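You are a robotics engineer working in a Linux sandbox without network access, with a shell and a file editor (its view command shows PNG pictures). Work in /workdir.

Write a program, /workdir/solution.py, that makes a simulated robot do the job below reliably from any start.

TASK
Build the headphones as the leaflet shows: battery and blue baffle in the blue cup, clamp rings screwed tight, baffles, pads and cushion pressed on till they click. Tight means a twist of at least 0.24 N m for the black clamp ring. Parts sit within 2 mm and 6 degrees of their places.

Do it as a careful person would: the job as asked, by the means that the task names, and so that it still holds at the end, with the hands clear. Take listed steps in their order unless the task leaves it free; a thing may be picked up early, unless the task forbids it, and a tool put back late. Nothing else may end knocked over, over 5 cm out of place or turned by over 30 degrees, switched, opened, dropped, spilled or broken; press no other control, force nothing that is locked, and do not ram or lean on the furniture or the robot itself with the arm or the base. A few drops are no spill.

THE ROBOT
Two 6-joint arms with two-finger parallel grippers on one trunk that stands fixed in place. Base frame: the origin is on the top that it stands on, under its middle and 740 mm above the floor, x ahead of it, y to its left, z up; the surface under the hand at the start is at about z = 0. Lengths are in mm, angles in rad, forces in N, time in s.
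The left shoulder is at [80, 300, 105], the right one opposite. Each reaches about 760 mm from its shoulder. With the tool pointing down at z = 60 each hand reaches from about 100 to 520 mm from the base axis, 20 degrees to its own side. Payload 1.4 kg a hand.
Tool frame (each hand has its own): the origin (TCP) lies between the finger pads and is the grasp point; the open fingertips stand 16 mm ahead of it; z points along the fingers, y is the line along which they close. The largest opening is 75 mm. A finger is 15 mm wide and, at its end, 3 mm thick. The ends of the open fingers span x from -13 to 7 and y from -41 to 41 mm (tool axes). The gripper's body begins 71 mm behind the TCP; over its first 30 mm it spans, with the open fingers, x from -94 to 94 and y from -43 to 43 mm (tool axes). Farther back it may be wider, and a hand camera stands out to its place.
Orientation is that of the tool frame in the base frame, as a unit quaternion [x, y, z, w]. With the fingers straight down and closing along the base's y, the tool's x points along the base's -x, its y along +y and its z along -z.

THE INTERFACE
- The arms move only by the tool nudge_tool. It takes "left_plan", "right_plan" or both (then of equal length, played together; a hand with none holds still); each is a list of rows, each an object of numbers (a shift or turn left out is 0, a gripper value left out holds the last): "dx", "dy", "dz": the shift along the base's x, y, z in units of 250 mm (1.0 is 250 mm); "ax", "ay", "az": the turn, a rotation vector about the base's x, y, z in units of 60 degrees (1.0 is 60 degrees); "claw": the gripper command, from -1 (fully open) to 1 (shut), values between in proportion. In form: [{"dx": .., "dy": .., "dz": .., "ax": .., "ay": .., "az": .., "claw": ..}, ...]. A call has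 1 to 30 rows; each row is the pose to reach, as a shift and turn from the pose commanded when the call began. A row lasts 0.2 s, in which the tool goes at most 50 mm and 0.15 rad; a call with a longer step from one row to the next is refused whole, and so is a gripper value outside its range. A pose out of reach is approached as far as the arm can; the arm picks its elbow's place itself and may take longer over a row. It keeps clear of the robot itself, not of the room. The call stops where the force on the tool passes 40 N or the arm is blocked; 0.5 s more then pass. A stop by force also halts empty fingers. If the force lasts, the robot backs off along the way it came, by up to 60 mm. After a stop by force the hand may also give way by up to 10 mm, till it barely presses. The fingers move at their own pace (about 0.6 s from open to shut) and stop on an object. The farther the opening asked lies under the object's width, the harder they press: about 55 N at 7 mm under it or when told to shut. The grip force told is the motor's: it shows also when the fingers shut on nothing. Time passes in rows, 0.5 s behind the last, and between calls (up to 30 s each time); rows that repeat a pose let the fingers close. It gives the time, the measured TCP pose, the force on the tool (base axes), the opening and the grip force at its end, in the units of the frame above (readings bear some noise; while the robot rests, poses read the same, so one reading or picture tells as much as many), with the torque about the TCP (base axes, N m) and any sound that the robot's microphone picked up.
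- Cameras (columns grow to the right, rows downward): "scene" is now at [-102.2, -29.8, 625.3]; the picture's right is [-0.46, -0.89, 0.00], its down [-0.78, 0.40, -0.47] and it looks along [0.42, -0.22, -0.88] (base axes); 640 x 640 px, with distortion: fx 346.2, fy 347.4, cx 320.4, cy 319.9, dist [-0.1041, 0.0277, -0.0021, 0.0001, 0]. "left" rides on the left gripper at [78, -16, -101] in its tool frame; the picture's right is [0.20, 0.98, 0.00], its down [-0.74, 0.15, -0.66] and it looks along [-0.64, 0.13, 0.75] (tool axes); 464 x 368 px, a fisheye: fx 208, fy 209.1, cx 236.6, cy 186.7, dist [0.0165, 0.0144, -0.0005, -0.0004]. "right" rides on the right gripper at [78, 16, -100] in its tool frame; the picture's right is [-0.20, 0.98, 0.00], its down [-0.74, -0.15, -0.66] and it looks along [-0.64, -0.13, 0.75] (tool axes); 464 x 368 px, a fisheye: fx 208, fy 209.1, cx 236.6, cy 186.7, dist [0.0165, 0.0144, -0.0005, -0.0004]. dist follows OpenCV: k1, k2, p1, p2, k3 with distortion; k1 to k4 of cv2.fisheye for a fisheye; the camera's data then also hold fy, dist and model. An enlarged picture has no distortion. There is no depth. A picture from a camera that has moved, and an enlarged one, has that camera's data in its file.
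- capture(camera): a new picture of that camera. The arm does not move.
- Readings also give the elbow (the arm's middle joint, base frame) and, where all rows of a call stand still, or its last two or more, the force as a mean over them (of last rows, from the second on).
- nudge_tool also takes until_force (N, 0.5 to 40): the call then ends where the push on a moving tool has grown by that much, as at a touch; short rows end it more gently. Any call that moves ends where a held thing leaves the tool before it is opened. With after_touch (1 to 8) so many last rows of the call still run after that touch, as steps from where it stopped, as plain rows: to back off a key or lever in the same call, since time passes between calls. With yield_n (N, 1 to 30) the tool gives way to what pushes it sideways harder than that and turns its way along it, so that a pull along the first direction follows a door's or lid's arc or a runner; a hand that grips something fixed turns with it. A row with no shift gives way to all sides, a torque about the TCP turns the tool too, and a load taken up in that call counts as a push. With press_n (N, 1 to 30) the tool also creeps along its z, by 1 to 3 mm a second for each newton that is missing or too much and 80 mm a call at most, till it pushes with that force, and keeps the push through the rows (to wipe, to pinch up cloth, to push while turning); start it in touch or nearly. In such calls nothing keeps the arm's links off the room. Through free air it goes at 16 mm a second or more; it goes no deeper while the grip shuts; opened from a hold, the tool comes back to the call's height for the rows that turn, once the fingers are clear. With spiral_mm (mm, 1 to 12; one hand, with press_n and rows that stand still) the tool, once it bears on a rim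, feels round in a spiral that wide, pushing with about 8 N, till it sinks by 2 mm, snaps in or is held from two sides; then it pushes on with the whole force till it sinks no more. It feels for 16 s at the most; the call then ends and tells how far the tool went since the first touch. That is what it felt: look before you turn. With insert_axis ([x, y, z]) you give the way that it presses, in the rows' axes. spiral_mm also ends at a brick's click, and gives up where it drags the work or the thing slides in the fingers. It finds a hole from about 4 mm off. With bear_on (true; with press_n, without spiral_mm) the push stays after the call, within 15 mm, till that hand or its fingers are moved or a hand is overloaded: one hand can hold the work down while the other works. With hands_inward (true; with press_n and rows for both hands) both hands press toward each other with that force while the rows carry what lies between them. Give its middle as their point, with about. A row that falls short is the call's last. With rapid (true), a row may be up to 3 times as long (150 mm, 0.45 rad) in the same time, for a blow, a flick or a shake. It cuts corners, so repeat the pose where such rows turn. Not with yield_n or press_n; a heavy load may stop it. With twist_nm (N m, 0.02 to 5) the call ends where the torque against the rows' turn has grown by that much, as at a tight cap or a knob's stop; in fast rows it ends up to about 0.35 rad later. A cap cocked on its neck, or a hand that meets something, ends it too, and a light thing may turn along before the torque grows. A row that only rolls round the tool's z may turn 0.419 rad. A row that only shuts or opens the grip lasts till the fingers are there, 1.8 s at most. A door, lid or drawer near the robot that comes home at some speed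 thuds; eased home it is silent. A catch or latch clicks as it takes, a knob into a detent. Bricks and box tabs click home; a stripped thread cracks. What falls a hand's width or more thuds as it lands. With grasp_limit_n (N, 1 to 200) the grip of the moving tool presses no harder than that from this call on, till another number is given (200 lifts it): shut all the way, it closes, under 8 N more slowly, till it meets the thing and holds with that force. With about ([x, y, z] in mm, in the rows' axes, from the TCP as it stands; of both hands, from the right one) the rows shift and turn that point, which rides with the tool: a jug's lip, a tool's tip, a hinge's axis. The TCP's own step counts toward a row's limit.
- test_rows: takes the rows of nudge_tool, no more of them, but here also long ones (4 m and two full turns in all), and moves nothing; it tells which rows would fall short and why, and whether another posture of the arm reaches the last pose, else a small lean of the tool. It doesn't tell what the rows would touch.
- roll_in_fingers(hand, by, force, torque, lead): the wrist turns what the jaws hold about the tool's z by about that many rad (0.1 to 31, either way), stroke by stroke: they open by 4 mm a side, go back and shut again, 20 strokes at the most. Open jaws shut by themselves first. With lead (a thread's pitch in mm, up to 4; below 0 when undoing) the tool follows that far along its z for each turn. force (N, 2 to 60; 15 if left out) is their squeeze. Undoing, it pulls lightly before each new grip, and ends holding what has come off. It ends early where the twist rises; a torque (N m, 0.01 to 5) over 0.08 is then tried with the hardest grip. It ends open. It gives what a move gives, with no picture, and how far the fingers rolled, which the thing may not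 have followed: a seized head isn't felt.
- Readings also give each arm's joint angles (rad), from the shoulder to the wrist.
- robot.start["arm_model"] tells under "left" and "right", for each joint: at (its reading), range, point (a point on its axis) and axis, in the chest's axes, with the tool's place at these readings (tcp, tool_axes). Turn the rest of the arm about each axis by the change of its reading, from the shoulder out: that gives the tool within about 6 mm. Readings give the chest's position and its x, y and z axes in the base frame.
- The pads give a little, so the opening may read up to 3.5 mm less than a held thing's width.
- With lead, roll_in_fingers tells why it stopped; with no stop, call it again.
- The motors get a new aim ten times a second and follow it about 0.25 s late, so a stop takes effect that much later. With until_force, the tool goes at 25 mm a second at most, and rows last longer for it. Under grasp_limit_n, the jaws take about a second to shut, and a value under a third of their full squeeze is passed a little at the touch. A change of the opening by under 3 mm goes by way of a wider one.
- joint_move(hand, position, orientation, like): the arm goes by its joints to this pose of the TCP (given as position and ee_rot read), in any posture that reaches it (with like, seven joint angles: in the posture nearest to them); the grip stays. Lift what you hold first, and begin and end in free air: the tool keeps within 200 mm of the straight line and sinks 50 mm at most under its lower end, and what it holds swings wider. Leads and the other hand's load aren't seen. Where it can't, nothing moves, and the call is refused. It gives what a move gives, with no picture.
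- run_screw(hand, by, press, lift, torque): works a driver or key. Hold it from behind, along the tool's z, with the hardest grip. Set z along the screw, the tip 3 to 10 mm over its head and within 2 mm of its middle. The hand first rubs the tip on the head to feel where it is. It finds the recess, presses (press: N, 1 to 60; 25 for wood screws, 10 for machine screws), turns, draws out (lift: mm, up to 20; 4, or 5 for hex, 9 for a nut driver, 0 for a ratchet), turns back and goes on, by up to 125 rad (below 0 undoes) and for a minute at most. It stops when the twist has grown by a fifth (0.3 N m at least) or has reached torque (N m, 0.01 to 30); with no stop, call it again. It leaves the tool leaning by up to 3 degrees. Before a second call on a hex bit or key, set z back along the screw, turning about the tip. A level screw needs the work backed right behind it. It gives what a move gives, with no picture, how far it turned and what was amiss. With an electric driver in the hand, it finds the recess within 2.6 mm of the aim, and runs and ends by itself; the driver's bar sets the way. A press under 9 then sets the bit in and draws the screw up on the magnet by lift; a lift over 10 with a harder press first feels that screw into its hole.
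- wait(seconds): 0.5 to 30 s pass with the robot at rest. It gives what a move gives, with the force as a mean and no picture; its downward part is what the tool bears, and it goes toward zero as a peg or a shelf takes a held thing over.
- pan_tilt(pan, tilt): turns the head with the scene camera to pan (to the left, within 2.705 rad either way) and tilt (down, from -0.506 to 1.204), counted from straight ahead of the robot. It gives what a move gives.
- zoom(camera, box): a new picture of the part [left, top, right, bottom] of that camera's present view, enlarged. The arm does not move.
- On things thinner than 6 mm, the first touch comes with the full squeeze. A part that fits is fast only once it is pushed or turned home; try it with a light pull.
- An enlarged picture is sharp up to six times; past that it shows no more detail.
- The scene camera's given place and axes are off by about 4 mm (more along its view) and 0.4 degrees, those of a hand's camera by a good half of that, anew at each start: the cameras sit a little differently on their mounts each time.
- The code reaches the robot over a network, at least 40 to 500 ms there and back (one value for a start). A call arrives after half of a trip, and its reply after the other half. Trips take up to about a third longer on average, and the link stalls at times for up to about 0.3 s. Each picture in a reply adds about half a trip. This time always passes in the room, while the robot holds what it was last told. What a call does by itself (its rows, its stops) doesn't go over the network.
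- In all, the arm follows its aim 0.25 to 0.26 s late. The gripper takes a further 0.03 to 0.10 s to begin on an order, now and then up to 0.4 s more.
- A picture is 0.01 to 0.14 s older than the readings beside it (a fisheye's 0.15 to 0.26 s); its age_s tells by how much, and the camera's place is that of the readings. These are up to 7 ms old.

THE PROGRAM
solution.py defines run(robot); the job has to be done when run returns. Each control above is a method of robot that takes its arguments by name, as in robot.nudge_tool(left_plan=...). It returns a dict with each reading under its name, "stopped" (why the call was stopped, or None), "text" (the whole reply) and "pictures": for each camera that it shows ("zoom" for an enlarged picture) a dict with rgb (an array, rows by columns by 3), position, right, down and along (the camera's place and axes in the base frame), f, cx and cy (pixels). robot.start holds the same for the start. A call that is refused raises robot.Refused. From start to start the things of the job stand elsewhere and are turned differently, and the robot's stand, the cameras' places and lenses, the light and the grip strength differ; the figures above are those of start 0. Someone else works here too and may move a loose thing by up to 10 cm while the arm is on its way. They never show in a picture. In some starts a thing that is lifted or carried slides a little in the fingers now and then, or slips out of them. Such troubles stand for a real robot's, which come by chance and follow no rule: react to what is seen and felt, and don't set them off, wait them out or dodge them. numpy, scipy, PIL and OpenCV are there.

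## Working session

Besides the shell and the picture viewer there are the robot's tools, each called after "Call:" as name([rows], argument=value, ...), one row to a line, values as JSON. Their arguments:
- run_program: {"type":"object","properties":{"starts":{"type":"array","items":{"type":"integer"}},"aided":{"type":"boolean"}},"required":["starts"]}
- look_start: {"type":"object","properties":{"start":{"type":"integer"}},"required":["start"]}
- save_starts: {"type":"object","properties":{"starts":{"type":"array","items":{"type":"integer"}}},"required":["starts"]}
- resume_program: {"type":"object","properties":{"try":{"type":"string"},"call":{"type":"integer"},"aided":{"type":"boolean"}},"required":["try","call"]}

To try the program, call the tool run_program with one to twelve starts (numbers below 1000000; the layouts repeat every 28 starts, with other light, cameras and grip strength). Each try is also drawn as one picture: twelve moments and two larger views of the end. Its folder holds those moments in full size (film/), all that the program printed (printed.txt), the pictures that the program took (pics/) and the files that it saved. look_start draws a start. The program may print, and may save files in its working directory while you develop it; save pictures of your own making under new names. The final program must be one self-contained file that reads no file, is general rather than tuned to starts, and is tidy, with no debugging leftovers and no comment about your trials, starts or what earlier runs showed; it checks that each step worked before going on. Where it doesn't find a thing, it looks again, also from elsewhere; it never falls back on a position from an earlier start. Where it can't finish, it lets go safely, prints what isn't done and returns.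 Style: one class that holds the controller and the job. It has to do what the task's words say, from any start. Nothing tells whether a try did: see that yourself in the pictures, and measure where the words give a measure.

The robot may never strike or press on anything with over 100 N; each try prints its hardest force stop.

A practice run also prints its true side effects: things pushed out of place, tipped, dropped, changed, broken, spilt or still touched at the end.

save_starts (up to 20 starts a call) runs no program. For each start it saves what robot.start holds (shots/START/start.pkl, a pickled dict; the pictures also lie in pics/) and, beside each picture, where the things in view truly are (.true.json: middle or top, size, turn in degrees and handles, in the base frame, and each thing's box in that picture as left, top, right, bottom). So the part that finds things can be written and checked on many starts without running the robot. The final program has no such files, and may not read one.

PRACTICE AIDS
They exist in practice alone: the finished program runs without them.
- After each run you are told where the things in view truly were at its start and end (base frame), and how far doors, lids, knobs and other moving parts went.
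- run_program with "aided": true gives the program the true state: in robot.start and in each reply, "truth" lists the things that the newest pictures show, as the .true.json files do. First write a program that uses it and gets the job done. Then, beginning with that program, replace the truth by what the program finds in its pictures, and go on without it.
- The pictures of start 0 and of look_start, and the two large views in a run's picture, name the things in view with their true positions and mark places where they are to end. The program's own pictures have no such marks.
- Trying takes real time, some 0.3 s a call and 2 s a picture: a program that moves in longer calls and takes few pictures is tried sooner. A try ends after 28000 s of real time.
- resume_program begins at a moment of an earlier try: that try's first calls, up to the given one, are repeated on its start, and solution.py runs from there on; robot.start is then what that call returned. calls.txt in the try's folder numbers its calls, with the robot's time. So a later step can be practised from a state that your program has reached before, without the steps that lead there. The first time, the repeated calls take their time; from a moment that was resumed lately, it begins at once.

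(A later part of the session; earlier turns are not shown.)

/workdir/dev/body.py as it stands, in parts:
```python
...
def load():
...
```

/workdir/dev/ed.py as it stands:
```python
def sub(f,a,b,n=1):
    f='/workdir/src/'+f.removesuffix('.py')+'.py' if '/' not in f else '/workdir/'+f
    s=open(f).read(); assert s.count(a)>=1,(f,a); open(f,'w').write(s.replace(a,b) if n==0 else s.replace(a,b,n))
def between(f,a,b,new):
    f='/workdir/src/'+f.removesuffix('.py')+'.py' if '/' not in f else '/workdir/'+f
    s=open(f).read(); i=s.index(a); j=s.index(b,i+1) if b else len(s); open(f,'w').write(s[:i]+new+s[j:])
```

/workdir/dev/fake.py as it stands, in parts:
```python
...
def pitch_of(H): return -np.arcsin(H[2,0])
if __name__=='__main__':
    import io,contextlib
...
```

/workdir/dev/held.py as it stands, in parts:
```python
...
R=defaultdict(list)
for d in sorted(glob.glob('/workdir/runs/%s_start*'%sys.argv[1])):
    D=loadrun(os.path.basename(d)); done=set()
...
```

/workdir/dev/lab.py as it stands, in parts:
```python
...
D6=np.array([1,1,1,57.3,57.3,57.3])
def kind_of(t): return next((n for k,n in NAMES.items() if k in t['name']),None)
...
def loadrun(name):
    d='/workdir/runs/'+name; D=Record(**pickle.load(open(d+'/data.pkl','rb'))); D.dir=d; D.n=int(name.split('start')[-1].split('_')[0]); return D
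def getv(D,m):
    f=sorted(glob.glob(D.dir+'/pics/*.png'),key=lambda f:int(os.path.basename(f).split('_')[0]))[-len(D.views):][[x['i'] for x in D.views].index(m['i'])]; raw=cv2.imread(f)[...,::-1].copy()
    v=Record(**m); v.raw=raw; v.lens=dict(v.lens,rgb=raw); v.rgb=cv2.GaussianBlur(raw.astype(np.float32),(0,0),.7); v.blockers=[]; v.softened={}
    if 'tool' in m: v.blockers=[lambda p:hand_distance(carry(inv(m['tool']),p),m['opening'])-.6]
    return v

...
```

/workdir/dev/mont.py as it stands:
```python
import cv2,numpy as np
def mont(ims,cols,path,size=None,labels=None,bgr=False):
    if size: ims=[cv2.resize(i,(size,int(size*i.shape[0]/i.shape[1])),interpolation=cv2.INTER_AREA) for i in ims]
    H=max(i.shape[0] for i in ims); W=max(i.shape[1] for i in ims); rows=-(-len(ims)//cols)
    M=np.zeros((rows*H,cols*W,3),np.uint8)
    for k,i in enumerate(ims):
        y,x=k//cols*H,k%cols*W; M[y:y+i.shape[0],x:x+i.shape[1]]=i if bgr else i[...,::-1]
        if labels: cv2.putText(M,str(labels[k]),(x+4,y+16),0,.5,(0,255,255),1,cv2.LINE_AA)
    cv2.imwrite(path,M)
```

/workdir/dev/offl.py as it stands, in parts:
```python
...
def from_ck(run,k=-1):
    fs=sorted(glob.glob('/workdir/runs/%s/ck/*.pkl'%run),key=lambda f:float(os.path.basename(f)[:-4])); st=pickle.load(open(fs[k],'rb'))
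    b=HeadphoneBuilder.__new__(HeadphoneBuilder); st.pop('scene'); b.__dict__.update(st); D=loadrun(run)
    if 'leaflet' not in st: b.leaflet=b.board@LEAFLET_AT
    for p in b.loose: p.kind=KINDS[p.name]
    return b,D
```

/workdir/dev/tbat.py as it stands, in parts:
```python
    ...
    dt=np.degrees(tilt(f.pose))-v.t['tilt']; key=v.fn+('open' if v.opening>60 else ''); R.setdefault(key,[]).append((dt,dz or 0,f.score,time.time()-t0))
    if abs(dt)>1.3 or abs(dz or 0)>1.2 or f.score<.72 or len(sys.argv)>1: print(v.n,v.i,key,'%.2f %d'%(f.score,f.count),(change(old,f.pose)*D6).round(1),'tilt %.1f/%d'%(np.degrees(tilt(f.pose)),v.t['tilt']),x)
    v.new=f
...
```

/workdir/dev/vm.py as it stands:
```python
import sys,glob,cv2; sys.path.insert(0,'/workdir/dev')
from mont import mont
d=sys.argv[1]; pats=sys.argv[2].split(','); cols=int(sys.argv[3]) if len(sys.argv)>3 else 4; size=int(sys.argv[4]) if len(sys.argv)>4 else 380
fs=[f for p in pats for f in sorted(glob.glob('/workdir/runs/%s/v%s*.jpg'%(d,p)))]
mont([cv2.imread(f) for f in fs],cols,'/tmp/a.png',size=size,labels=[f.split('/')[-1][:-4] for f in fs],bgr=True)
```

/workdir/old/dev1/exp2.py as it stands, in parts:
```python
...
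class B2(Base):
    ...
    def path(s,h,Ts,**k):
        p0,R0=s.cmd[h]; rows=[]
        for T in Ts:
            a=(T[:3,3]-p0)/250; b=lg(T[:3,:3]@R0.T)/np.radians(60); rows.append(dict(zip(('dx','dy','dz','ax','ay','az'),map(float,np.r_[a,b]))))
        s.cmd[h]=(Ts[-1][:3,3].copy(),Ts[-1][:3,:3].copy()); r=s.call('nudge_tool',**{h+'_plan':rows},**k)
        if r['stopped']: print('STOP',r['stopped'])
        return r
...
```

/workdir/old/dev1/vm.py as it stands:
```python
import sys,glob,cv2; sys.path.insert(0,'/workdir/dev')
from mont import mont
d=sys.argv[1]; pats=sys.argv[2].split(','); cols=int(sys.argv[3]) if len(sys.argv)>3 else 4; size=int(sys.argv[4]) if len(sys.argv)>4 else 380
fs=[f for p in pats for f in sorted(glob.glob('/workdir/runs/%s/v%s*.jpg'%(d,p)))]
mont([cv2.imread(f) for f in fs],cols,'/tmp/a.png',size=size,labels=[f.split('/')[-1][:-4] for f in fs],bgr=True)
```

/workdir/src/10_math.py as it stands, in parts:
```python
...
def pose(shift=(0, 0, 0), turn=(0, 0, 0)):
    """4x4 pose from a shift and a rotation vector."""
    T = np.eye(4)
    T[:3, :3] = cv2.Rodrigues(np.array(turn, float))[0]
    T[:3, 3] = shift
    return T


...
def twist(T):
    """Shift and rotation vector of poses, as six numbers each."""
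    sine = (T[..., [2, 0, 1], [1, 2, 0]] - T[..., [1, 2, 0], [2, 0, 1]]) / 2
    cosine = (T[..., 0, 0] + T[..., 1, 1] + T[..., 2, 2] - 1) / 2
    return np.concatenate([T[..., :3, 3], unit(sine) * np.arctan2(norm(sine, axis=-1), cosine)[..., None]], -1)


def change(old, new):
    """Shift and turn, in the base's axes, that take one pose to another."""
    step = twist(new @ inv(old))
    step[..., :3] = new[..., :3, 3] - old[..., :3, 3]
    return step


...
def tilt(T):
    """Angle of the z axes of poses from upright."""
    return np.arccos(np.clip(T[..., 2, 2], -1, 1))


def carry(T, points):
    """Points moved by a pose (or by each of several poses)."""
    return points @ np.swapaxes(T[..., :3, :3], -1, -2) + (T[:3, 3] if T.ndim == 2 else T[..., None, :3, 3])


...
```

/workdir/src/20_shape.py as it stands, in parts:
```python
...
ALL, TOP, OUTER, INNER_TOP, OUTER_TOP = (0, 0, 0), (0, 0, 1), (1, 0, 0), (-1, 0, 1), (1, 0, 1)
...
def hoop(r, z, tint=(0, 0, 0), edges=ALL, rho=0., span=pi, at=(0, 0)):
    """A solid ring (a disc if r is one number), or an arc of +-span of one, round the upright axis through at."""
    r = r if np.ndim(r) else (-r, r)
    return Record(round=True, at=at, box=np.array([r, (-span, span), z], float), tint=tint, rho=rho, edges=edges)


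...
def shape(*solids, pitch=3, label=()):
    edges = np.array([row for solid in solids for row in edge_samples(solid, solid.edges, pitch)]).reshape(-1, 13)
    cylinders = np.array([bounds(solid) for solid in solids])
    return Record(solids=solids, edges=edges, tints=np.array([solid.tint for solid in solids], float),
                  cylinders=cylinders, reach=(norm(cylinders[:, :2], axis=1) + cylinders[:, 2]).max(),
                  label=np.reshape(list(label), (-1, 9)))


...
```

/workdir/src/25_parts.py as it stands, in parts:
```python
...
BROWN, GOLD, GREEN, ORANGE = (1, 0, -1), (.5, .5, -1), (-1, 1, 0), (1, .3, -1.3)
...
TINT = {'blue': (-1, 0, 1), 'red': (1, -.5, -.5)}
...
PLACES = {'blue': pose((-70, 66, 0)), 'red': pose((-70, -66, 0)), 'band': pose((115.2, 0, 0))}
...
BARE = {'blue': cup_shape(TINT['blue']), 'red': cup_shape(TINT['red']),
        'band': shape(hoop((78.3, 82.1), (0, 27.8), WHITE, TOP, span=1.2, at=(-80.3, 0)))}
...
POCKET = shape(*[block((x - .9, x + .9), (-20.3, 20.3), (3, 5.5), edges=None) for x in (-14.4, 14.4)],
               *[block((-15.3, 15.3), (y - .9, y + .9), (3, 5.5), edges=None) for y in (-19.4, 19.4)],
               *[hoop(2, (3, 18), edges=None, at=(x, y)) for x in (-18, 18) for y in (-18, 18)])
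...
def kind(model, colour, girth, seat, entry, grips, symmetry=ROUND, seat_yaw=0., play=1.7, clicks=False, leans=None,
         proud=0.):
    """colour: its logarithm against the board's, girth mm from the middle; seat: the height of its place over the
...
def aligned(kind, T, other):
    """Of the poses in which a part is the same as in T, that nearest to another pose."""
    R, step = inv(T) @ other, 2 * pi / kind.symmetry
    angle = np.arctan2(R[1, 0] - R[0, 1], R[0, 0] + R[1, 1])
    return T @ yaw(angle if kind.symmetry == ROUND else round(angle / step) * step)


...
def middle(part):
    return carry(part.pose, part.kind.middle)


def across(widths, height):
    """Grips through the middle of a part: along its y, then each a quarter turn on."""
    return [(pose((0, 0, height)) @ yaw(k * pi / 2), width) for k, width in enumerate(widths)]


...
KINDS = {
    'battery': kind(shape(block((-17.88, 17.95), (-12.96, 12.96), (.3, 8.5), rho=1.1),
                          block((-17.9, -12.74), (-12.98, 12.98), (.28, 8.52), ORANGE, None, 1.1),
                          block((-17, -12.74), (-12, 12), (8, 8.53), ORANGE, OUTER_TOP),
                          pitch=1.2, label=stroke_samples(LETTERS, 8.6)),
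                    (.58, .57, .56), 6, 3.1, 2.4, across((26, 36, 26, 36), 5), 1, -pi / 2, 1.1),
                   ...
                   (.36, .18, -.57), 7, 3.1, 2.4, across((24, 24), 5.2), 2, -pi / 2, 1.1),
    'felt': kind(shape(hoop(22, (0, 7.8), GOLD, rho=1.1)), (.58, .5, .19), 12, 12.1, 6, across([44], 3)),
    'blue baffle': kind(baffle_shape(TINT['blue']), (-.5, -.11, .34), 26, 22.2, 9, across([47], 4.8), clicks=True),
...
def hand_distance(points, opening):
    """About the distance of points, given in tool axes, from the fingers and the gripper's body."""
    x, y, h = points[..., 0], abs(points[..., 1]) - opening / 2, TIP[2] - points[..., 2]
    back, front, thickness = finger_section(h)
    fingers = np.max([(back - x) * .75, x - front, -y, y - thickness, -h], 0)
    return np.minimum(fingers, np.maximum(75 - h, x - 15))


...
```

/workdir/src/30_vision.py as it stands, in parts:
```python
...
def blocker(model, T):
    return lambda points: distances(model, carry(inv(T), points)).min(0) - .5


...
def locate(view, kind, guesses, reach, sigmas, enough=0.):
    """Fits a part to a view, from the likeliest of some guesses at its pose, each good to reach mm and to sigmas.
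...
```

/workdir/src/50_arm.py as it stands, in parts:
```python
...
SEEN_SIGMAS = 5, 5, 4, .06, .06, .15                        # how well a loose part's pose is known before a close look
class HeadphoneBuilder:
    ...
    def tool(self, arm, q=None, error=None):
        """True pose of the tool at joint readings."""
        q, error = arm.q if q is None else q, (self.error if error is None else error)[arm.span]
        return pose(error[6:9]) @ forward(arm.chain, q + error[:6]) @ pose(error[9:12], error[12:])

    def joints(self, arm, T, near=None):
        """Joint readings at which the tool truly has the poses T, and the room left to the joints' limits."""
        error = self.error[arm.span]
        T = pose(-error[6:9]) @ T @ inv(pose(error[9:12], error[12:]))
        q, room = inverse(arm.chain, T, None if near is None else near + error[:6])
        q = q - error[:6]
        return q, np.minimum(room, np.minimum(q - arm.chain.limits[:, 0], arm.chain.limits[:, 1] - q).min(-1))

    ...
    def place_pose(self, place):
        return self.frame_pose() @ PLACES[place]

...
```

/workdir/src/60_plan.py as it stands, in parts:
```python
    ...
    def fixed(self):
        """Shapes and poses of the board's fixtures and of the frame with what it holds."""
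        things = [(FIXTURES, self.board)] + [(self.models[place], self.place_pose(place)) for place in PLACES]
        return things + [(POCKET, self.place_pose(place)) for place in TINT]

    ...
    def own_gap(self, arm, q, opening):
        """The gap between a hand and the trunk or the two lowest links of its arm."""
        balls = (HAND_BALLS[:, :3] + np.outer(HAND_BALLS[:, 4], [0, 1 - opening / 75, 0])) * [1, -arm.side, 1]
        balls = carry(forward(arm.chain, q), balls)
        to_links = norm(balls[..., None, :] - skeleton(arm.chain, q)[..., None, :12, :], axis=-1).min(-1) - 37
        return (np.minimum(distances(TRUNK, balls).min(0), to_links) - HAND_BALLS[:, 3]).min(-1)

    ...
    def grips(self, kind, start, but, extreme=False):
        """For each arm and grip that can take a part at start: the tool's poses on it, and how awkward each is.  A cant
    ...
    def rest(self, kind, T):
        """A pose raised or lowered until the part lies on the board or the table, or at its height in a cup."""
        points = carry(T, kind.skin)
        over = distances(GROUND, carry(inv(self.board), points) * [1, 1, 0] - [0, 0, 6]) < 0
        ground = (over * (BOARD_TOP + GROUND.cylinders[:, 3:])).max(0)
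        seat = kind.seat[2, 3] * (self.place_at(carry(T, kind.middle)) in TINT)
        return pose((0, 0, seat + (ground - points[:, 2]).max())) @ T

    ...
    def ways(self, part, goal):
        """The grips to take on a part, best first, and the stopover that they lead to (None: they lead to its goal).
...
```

View /tmp/a.png

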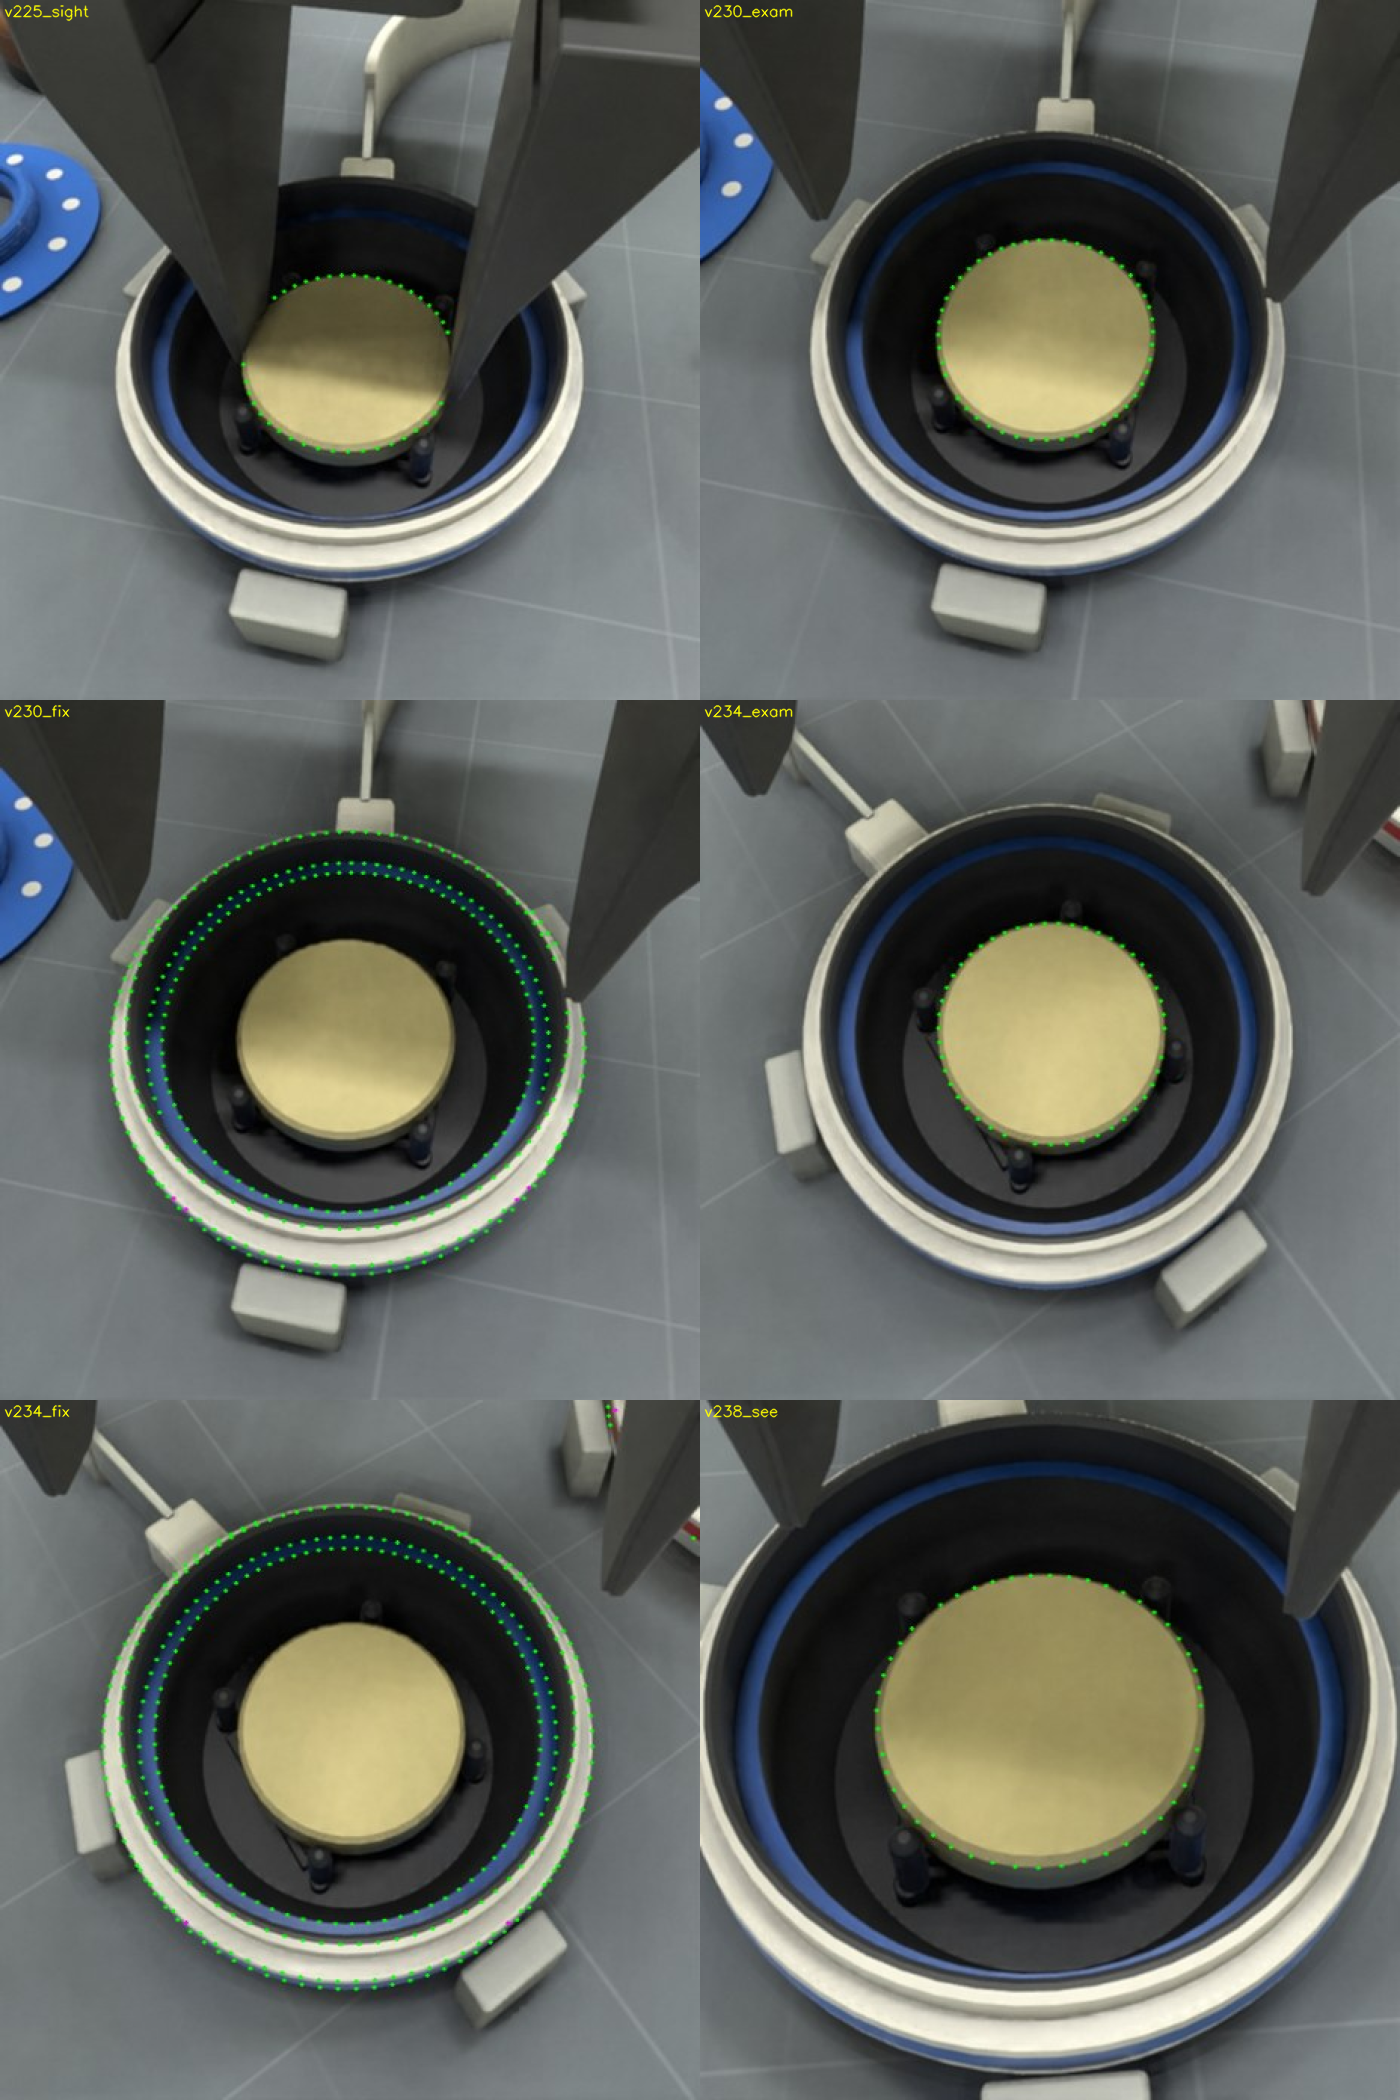

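```bash
cd /workdir && export PYTHONPATH=$PYTHONPATH:dev; cat > dev/tpart.py <<'E'
from lab import *
def views(name,run='037'):
    f='/tmp/views_%s_%s.pkl'%(name,run)
    if not os.path.exists(f):
        out=[]
        for d in sorted(glob.glob('/workdir/runs/%s_start*'%run)):
            D=loadrun(os.path.basename(d))
            for m in D.views:
                if m['tag']==name and m['point'] is not None and m['fn'] in('see','lift','watch') and ('found' in m or 'fixed' in m):
                    v=getv(D,m); v.n=D.n; v.blockers=[]; v.rgb=None; v.lens={k:x for k,x in v.lens.items() if k!='rgb'}; v.truth=[t for t in v.truth if kind_of(t)==name]; out.append(v)
        pickle.dump(out,open(f,'wb'))
    return pickle.load(open(f,'rb'))
def evaluate(name,K,VS,verbose=True):
    R={}
    for v in VS:
        v.rgb=cv2.GaussianBlur(v.raw.astype(np.float32),(0,0),.7); v.softened={}; v.lens['rgb']=v.raw; dz=0
        v.blockers=[lambda p,v=v:hand_distance(carry(v.mount@inv(v.pose),p),v.opening)-.6]
        if v.fn=='see': old=v.found; f=locate(v,K,[v.guess],14,SEEN_SIGMAS,.82)
        elif v.fn=='lift': old=v.found; f=locate(v,K,[v.tool@v.held],5,(1.5,1.5,1.5,.04,.04,.04))
        else:
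            v.pose=v.fixed; place=min(TINT,key=lambda p:norm((v.frame@PLACES[p])[:2,3]-v.point[:2])); P=v.frame@PLACES[place]; old=P@K.seat@pose((0,0,K.proud))
            v.blockers+=[blocker(BARE[place],P),blocker(POCKET,P)]
            if v.opening>62: f=locate(v,K,[old,pose((0,0,K.entry))@old],6,(2,2,2,.05,.05,.05))
            else: old=v.fixed@inv(v.mount)@v.held; f=locate(v,K,[old],6,(1.5,1.5,1.5,.05,.05,.05))
        c=carry(f.pose,K.middle); t=[t for t in v.truth if norm(np.array(t['centre'][:2])-c[:2])<25]
        if not t: continue
        t=t[0]; dz=(c[2]-t['centre'][2])*(v.fn=='watch'); dt=np.degrees(tilt(f.pose))-t['tilt']; key=v.fn+('open' if v.opening>62 and v.fn=='watch' else ''); R.setdefault(key,[]).append((dt,dz,f.score)); v.new=f
        if verbose and (abs(dt)>2.2 or abs(dz)>1.5 or f.score<.6): print(v.n,v.i,key,'%.2f %d'%(f.score,f.count),(change(aligned(K,old,f.pose),f.pose)*D6).round(1),'tilt %.1f/%d'%(np.degrees(tilt(f.pose)),t['tilt']),'dz %.1f'%dz)
        v.rgb=None; v.softened={}
    for k,r in R.items(): r=np.array(r); print(k,len(r),'mean',r.mean(0),'sd',r.std(0))
if __name__=='__main__': evaluate(sys.argv[1],KINDS[sys.argv[1]],views(sys.argv[1],*sys.argv[2:]))
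E
cat > /tmp/t2.py <<'E'
from tpart import *
VS=views('felt'); K=KINDS['felt']; print(len(VS)); evaluate('felt',K,VS)
for r,z in ((22,6.7),):
    K.model=shape(hoop(22,(0,7.8),GOLD,rho=1.1),hoop(r+.01,(5,z),GOLD,OUTER_TOP)); print(r,z); evaluate('felt',K,VS)
E
python3 /tmp/t2.py
```

```text
156
113 202 see 0.86 43 [-0.4  0.1  0.4  2.3  5.4  0.8] tilt 16.9/21 dz 0.0
113 236 watch 0.51 18 [ 0.9 -1.8  1.8  1.3 -2.4 -0. ] tilt 2.6/0 dz 1.9
113 241 watch 0.80 28 [ 0.3 -1.7 -0.5  6.3  0.1 -0. ] tilt 6.6/0 dz -0.7
113 246 watchopen 0.74 34 [-0.3 -0.4 -1.2  5.7  0.7  0. ] tilt 5.7/0 dz -1.3
114 150 see 0.85 41 [-0.3 -0.1  0.8 -0.6  2.2 -0. ] tilt 2.3/0 dz 0.0
115 124 see 0.88 43 [-0.1  0.1  0.6  2.9  3.7  0. ] tilt 4.7/0 dz 0.0
115 143 watch 0.78 28 [ 1.  -0.4 -0.6  0.1  5.  -0. ] tilt 4.9/0 dz -0.8
115 168 watch 0.82 29 [ 0.7  1.6 -0.3 -5.7  0.6 -0. ] tilt 5.9/0 dz -0.4
116 238 watch 0.83 30 [ 1.6  0.6 -0.3 -0.7  6.4  0. ] tilt 6.6/0 dz 0.6
116 241 watch 0.80 29 [ 1.5  0.6 -0.2 -0.5  6.6 -0. ] tilt 6.7/0 dz 0.3
116 246 watchopen 0.75 36 [ 0.1 -0.2  0.6 -1.4  7.2  0. ] tilt 7.3/0 dz 0.6
125 175 see 0.69 17 [ 0.  0.  0. -0. -0.  0.] tilt 6.8/0 dz 0.0
125 222 watch 0.78 29 [ 1.6  0.5 -0.4 -0.1  6.3  0. ] tilt 6.8/1 dz -0.3
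125 225 watch 0.78 28 [ 1.6  0.5 -0.3 -0.2  6.3  0. ] tilt 6.5/1 dz 0.0
125 230 watchopen 0.78 36 [ 0.1  0.5 -1.3 -1.   5.3  0. ] tilt 5.4/0 dz -1.3
125 234 watchopen 0.77 35 [-0.5 -0.5 -1.3  2.8  4.6 -0. ] tilt 5.4/0 dz -1.3
125 238 see 0.71 34 [ 0.1 -0.  -0.2 -0.2 -0.2  0. ] tilt 6.5/0 dz -0.0
see 53 mean [1.11 0.   0.92] sd [1.48 0.   0.07]
lift 21 mean [0.21 0.   0.89] sd [0.63 0.   0.08]
watch 61 mean [0.92 0.03 0.86] sd [1.93 0.46 0.09]
watchopen 20 mean [1.7  0.03 0.86] sd [2.2  0.67 0.06]
22 6.7
125 175 see 0.56 23 [ 2.6  0.8 -2.6 -1.3 -2.4  0.2] tilt 5.2/0 dz 0.0
see 53 mean [0.95 0.   0.93] sd [0.74 0.   0.07]
lift 21 mean [0.31 0.   0.89] sd [0.65 0.   0.06]
watch 61 mean [0.28 0.28 0.89] sd [0.43 0.38 0.07]
watchopen 20 mean [0.69 0.4  0.91] sd [0.25 0.41 0.05]
```

```bash
cd /workdir && export PYTHONPATH=$PYTHONPATH:dev; python3 - <<'E'
from ed import *
sub('src/25_parts.py',"""    'felt': kind(shape(hoop(22, (0, 7.8), GOLD, rho=1.1)), (.58, .5, .19), 12, 12.1, 6, across([44], 3)),""","""    'felt': kind(shape(hoop(22, (0, 7.8), GOLD, rho=1.1), hoop(22.01, (5, 6.7), GOLD, OUTER_TOP)),
                 (.58, .5, .19), 12, 12.1, 6, across([44], 3)),""")
E
(for k in module driver 'red baffle' pad; do echo "== $k"; python3 dev/tpart.py "$k"; done > /tmp/o1 2>&1 &
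for k in grille ring 'blue baffle'; do echo "== $k"; python3 dev/tpart.py "$k"; done > /tmp/o2 2>&1; wait); cut -c1-120 /tmp/o1 /tmp/o2
```

```text
== module
122 106 watchopen 0.88 38 [ 0.1 -0.4 -1.2 -0.7 -1.6  0.7] tilt 1.8/0 dz -1.5
125 144 see 0.53 52 [ -0.    0.2   0.5   1.3  -0.8 -89.8] tilt 1.4/0 dz 0.0
125 149 see 0.84 54 [ 0.  0.  0. -0.  0.  0.] tilt 2.2/0 dz -0.0
see 24 mean [0.82 0.   0.77] sd [0.63 0.   0.11]
lift 11 mean [0.96 0.   0.77] sd [0.63 0.   0.08]
watch 32 mean [-0.21 -0.16  0.85] sd [0.4  0.43 0.08]
watchopen 10 mean [ 1.15 -1.06  0.92] sd [0.41 0.27 0.05]
== driver
116 328 lift 0.73 27 [-0.  0.  0. -0. -0. -0.] tilt 2.3/0 dz -0.0
128 281 watch 0.79 30 [-0.2 -0.2  0.5  0.4  0.6 -0. ] tilt 0.3/1 dz 1.8
128 283 watch 0.86 33 [-0.  -0.2  0.3  0.2  0.2 -0. ] tilt 0.6/1 dz 1.7
128 286 watch 0.77 30 [-0.1 -0.1  0.1 -0.1  0.4 -0. ] tilt 0.5/1 dz 1.5
138 253 lift 0.56 21 [-0.  0.  0.  0. -0.  0.] tilt 0.5/1 dz -0.0
138 287 watch 0.58 22 [ 0.6  0.1 -0.6 -0.8  4.6  0. ] tilt 4.8/1 dz 0.5
see 32 mean [1.23 0.   0.89] sd [0.46 0.   0.05]
lift 16 mean [0.79 0.   0.72] sd [0.82 0.   0.06]
watch 54 mean [0.04 0.69 0.75] sd [0.71 0.4  0.07]
watchopen 16 mean [0.54 0.86 0.92] sd [0.23 0.27 0.03]
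== red baffle
see 18 mean [0.57 0.   0.8 ] sd [0.42 0.   0.05]
lift 9 mean [0.61 0.   0.82] sd [0.63 0.   0.04]
watch 16 mean [ 0.02 -0.19  0.82] sd [0.37 0.49 0.04]
== pad
113 643 watch 0.58 105 [-0.1 -0.  -0.3  0.3  0.4 -0. ] tilt 0.9/1 dz 0.5
113 666 lift 0.56 100 [ 0.  0. -0. -0.  0.  0.] tilt 1.5/1 dz -0.0
113 670 watch 0.56 101 [-0.1  0.   0.2  0.2 -0.  -0. ] tilt 0.9/1 dz 0.6
113 672 watch 0.59 107 [ 0.   0.1  0.2  0.2 -0.1  0. ] tilt 0.6/0 dz 1.2
115 598 watch 0.59 104 [-0.1  0.1  0.1  0.2  0.3 -0. ] tilt 0.4/0 dz -0.1
122 616 lift 0.59 105 [ 0.  0. -0.  0. -0.  0.] tilt 1.2/0 dz -0.0
122 620 watch 0.54 98 [ 0.   0.2 -0.   0.3 -0.1 -0. ] tilt 0.6/1 dz 1.0
128 579 watch 0.58 106 [ 0.  -0.  -0.   0.   0.1  0. ] tilt 0.4/0 dz 1.1
138 641 watch 0.56 101 [-0.1  0.   0.1  0.3 -0.  -0. ] tilt 0.6/0 dz 0.3
138 654 see 0.56 116 [-0.  -0.2 -0.3 -0.5  0.2 -0. ] tilt 0.8/0 dz 0.0
138 656 see 0.58 113 [-0.1 -0.2 -0.2 -0.5  0.2 -0. ] tilt 0.8/0 dz 0.0
138 662 lift 0.60 104 [-0.  0.  0. -0.  0.  0.] tilt 0.9/0 dz 0.0
138 666 watch 0.55 96 [-0.   0.2  0.2  0.4  0.   0. ] tilt 0.6/1 dz 0.3
138 668 watch 0.60 105 [-0.   0.1  0.3  0.2  0.1  0. ] tilt 0.4/1 dz 0.6
see 36 mean [0.54 0.   0.73] sd [0.29 0.   0.06]
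lift 18 mean [0.35 0.   0.67] sd [0.65 0.   0.07]
watch 32 mean [0.15 0.57 0.64] sd [0.39 0.36 0.05]
== grille
114 330 watch 0.93 53 [-0.4  0.1  0.5  0.1  0.  -0. ] tilt 0.6/1 dz 1.5
138 357 watch 0.72 37 [-0.2 -0.4 -1.4  0.   0.1 -0. ] tilt 0.3/1 dz -2.5
138 362 watchopen 0.79 52 [-0.5 -0.7 -3.2 -0.9  0.9 -0. ] tilt 1.3/0 dz -2.6
see 32 mean [0.74 0.   0.89] sd [0.36 0.   0.05]
lift 16 mean [0.54 0.   0.85] sd [0.59 0.   0.06]
watch 53 mean [0.19 0.43 0.91] sd [0.43 0.61 0.07]
watchopen 16 mean [0.41 0.41 0.9 ] sd [0.3  0.82 0.05]
== ring
118 358 see 0.56 67 [ 0.  0.  0. -0. -0.  0.] tilt 27.2/27 dz -0.0
118 483 see 0.59 78 [-0.2  0.   0.2 -0.   0.4 -0. ] tilt 0.5/0 dz 0.0
122 366 see 0.51 64 [-0.  -0.  -0.  -0.1  0.2 -0. ] tilt 14.4/15 dz 0.0
122 368 see 0.50 64 [ 0.  0.  0.  0. -0.  0.] tilt 17.5/15 dz 0.0
138 369 see 0.57 75 [ 0.  0.  0.  0. -0. -0.] tilt 13.9/14 dz 0.0
138 506 see 0.56 71 [ 0.1 -0.   0.  -0.  -0.2 -0. ] tilt 19.6/20 dz 0.0
138 508 see 0.58 75 [ 0.  0.  0. -0.  0.  0.] tilt 20.1/20 dz 0.0
see 46 mean [0.59 0.   0.74] sd [0.62 0.   0.1 ]
lift 23 mean [0.46 0.   0.73] sd [0.63 0.   0.06]
watch 45 mean [0.19 0.36 0.78] sd [0.32 0.33 0.07]
watchopen 16 mean [0.33 0.09 0.74] sd [0.2  0.15 0.04]
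== blue baffle
see 18 mean [0.29 0.   0.78] sd [0.35 0.   0.05]
lift 9 mean [0.39 0.   0.79] sd [0.36 0.   0.05]
watch 16 mean [ 0.15 -0.27  0.78] sd [0.35 0.29 0.04]
```

```bash
cd /workdir && export PYTHONPATH=$PYTHONPATH:dev; dev/st 037_start136 'felt' 60 220; cat dev/offl.py; ls shots/24/pics; python3 - <<'E'
import json,glob,numpy as np
for n in range(28):
    T={}
    for f in glob.glob('shots/%d/pics/*.true.json'%n):
        d=json.load(open(f)); d=d['things'] if isinstance(d,dict) and 'things' in d else d
        for t in d: T[t['name']]=t
    for t in T.values():
        c=np.array(t.get('centre',[999,0,0])); r=min(np.hypot(c[0]-80,c[1]-y) for y in (300,-300))
        if r<135: print(n,t['name'],c,round(r),t.get('tilt'))
E
```

```text
[113 217] STEP assemble felt red cpu 65
[118 235] see felt right 0.95 [-10.9 3.2 1.9 -3.3 -2.2 -0 ] tilt 0 dz 3.4
[118 235] option right cost 2.0 pick 1.8 pitch 0.00 at [-6 -141 4.] stop None
[120 237] see felt right 0.93 [-0.4 -0.2 3.4 0 0 0 ] tilt 0 dz 3.4
[125 244] held 0.89 [-0.3 -1.7 -0.3 0.3 -0.6 0 ] 42.1
[127 251] ! nudge_tool None {'right hand out of reach, approached as far as the arm can': "row 15 (row 15: the arm would meet the robot's body; short by 5.0 mm and 0.0 rad)"}
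[127 251] SETBACK the right arm stopped short: out of reach ['insert', 'bring', 'travel', 'follow', 'follow']
[152 301] see felt right 0.88 [-0.4 0 0 -0.4 0.3 -0 ] tilt 0 dz 0.4
[152 301] option right cost 0.2 pick 0.0 pitch 0.00 at [230 -136 16.] stop None
[154 303] see felt right 0.86 [-0.1 -0.2 0.8 -0 0 -0 ] tilt 0 dz 0.8
[160 311] held 0.96 [-0.9 0.3 -0.9 -0.8 -0.2 0 ] 42.3
[164 315] SLID [0.3 0.1 -0.4 -0.2 -0.6 0 ]
[164 315] off 0.73 [-0.4 -1.9 17.2 0.4 0 -0 ]
[166 317] off 0.76 [0.9 2.2 14 0.6 -0.1 -0 ]
[169 328] off 0.78 [-0.7 -0 0.3 0.1 0.2 0 ]
[174 334] EXAMINE felt True 0.89 [-0.6 0.3 0 0 -0 0 ] [([287, -1, 28], 0)]
[175 336] STEP assemble felt blue cpu 77
[181 352] see felt left 1.00 [-6.7 10.7 2.6 1.7 -0.3 -0 ] tilt 0 dz 3.3
[182 352] ! test left : row 7 (row 7: the arm would meet the robot's body; short by 11.0 mm and 0.0 rad; no clear posture reaches the last pose from here; i
[182 352] SETBACK no way for the arm to get there ['approach', 'approach']
[189 365] see felt left 1.00 [-0.8 0.8 3.3 -0 0 0 ] tilt 0 dz 3.3
[189 365] SETBACK no way for the arm to get there ['approach', 'approach']
[194 375] see felt left 1.00 [0.1 -0 3.6 -0 -0 0 ] tilt 0 dz 3.6
[194 375] SETBACK no way for the arm to get there ['approach', 'approach']
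[199 386] see felt left 1.00 [-0.3 -0.6 3.1 0 0 -0 ] tilt 0 dz 3.1
[199 386] SETBACK no way for the arm to get there ['approach', 'approach']
[204 396] see felt left 1.00 [0.2 -0.1 3.2 -0 -0 0 ] tilt 0 dz 3.2
[204 396] SETBACK no way for the arm to get there ['approach', 'approach']
[209 406] see felt left 1.00 [0.3 0 3.2 0 0 -0 ] tilt 0 dz 3.2
[209 406] SETBACK no way for the arm to get there ['approach', 'approach']
[214 416] see felt left 1.00 [0.1 0.6 3.3 0 -0 -0 ] tilt 0 dz 3.3
[214 416] SETBACK no way for the arm to get there ['approach', 'approach']
[214 416] .hold@pose(turn=(pi,0,0)))),'at',middle(part).round(),'stop',None if stop is None else stop[:3,3].round()); return r
 ~~~~~~~~~~~~~~~~^^^^^^^^^^^
 File "solution.py", line 1425, in approach
 option, known = self.travel(options), part.sure
 ~~~~~~~~~~~^^^^^^^^^
 File "solution.py", line 1064, in travel
 raise Setback('no way for the arm to get there')
RuntimeError: no way for the arm to get there

During handling of the above exception, another exception occurred:

Traceback (most recent call last):
 File "solution.py", line 1828, in lab_run
 try: b.build()
 ~~~~~~~^^
 File "solution.py", line 1696, in build
 self.do_steps()
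 ~~~~~~~~~~~~~^^
 File "solution.py", line 1690, in do_steps
 self.attempt(self.assemble, name, place)
 ~~~~~~~~~~~~^^^^^^^^^^^^^^^^^^^^^^^^^^^^
 File "solution.py", line 1784, in attempt
 return super().attempt(act,*a)
 ~~~~~~~~~~~~~~~^^^^^^^^
 File "solution.py", line 1661, in attempt
 return action(*arguments)
 File "solution.py", line 1782, in act
 if n[0]>=s.patience: raise KeyError('patience')
import sys; sys.path.insert(0,'/workdir/dev')
from lab import *
def from_ck(run,k=-1):
    fs=sorted(glob.glob('/workdir/runs/%s/ck/*.pkl'%run),key=lambda f:float(os.path.basename(f)[:-4])); st=pickle.load(open(fs[k],'rb'))
    b=HeadphoneBuilder.__new__(HeadphoneBuilder); st.pop('scene'); b.__dict__.update(st); D=loadrun(run)
    if 'leaflet' not in st: b.leaflet=b.board@LEAFLET_AT
    for p in b.loose: p.kind=KINDS[p.name]
    return b,D
000_left.json
000_left.png
000_left.true.json
000_right.json
000_right.png
000_right.true.json
000_scene.json
000_scene.png
000_scene.true.json
0 red baffle [ 186. -273.   17.] 109 17
1 pouch battery [178. 215.  17.] 130 0
3 felt disc [ 151. -280.    4.] 74 0
6 felt disc [ 129. -219.    4.] 95 0
15 black clamp ring [ 145. -195.    8.] 123 0
19 black clamp ring [ 134. -423.    8.] 134 0
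21 radio module [ 136. -364.    5.] 85 0
24 blue baffle [130. 177.   6.] 133 0
```

```bash
cd /workdir && export PYTHONPATH=$PYTHONPATH:dev; cat > /tmp/t3.py <<'E'
from offl import *
b,D=from_ck('037_start136'); print(b.board[:3,3],[(p.name,middle(p).round()) for p in b.loose])
print([l['r']['text'] for l in D.log if l['c']=='test_rows' and 'fall short' in l['r']['text']][-1])
part=[p for p in b.loose if p.name=='felt'][0]; v=[m for m in D.views if m.get('name')=='felt'][-1]; part.pose=b.rest(part.kind,v['found']); print(part.pose[:3,3])
b.shunned=[]; goal=b.place_pose('blue')@part.kind.seat
for ex in (False,True):
    G=b.grips(part.kind,part.pose,part,ex)
    for g in G:
        for h,c,p in zip(g.holds,g.costs,g.pitches):
            for k in np.where(c<100)[0]:
                T=part.pose@h[k]@g.tip; q,room=b.joints(g.arm,T); print(ex,g.arm.name,'pitch',p,'cant %.2f'%twist(g.tip)[3],'k',k,'cost %.1f'%c[k],'own %.1f'%b.own_gap(g.arm,q,54),q.round(2),'room %.2f'%room) if c[k]==c.min() else 0
o,stop=b.ways(part,goal); print(len(o),stop,[round(x.cost,1) for x in o[:9]])
E
python3 /tmp/t3.py; python3 dev/vm.py 037_start136 181 1 700
```

```text
[351.19  65.43  12.  ] [('grille', array([ 302., -218.,   19.])), ('ring', array([ 137., -118.,    8.])), ('pad', array([ 359., -339.,   26.])), ('cushion', array([ 222., -315.,   28.])), ('blue baffle', array([127., 176.,   5.])), ('red baffle', array([172.,  53.,  15.])), ('grille', array([303., 350.,  19.])), ('felt', array([138., 345.,   5.])), ('driver', array([274., 415.,  20.])), ('driver', array([ 531., -193.,    8.])), ('pad', array([427., 253.,  27.])), ('ring', array([447., 394.,  20.]))]
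left hand would fall short: row 7 (row 7: the arm would meet the robot's body; short by 11.0 mm and 0.0 rad; no clear posture reaches the last pose from here; it does with the tool turned by [-0.209, 0.087, 0.14] rad about the base axes)
[130.94 356.4    0.  ]
False left pitch -0.6 cant 0.00 k 23 cost 11.3 own 2.2 [-0.03  0.14  2.41  1.12  1.75 -0.4 ] room 0.38
True left pitch -0.6 cant 0.00 k 23 cost 11.3 own 2.2 [-0.03  0.14  2.41  1.12  1.75 -0.4 ] room 0.38
1 [[  1.     0.     0.   231.23]
 [  0.     1.     0.   265.45]
 [  0.     0.     1.    12.  ]
 [  0.     0.     0.     1.  ]] [np.float64(13.6)]
```

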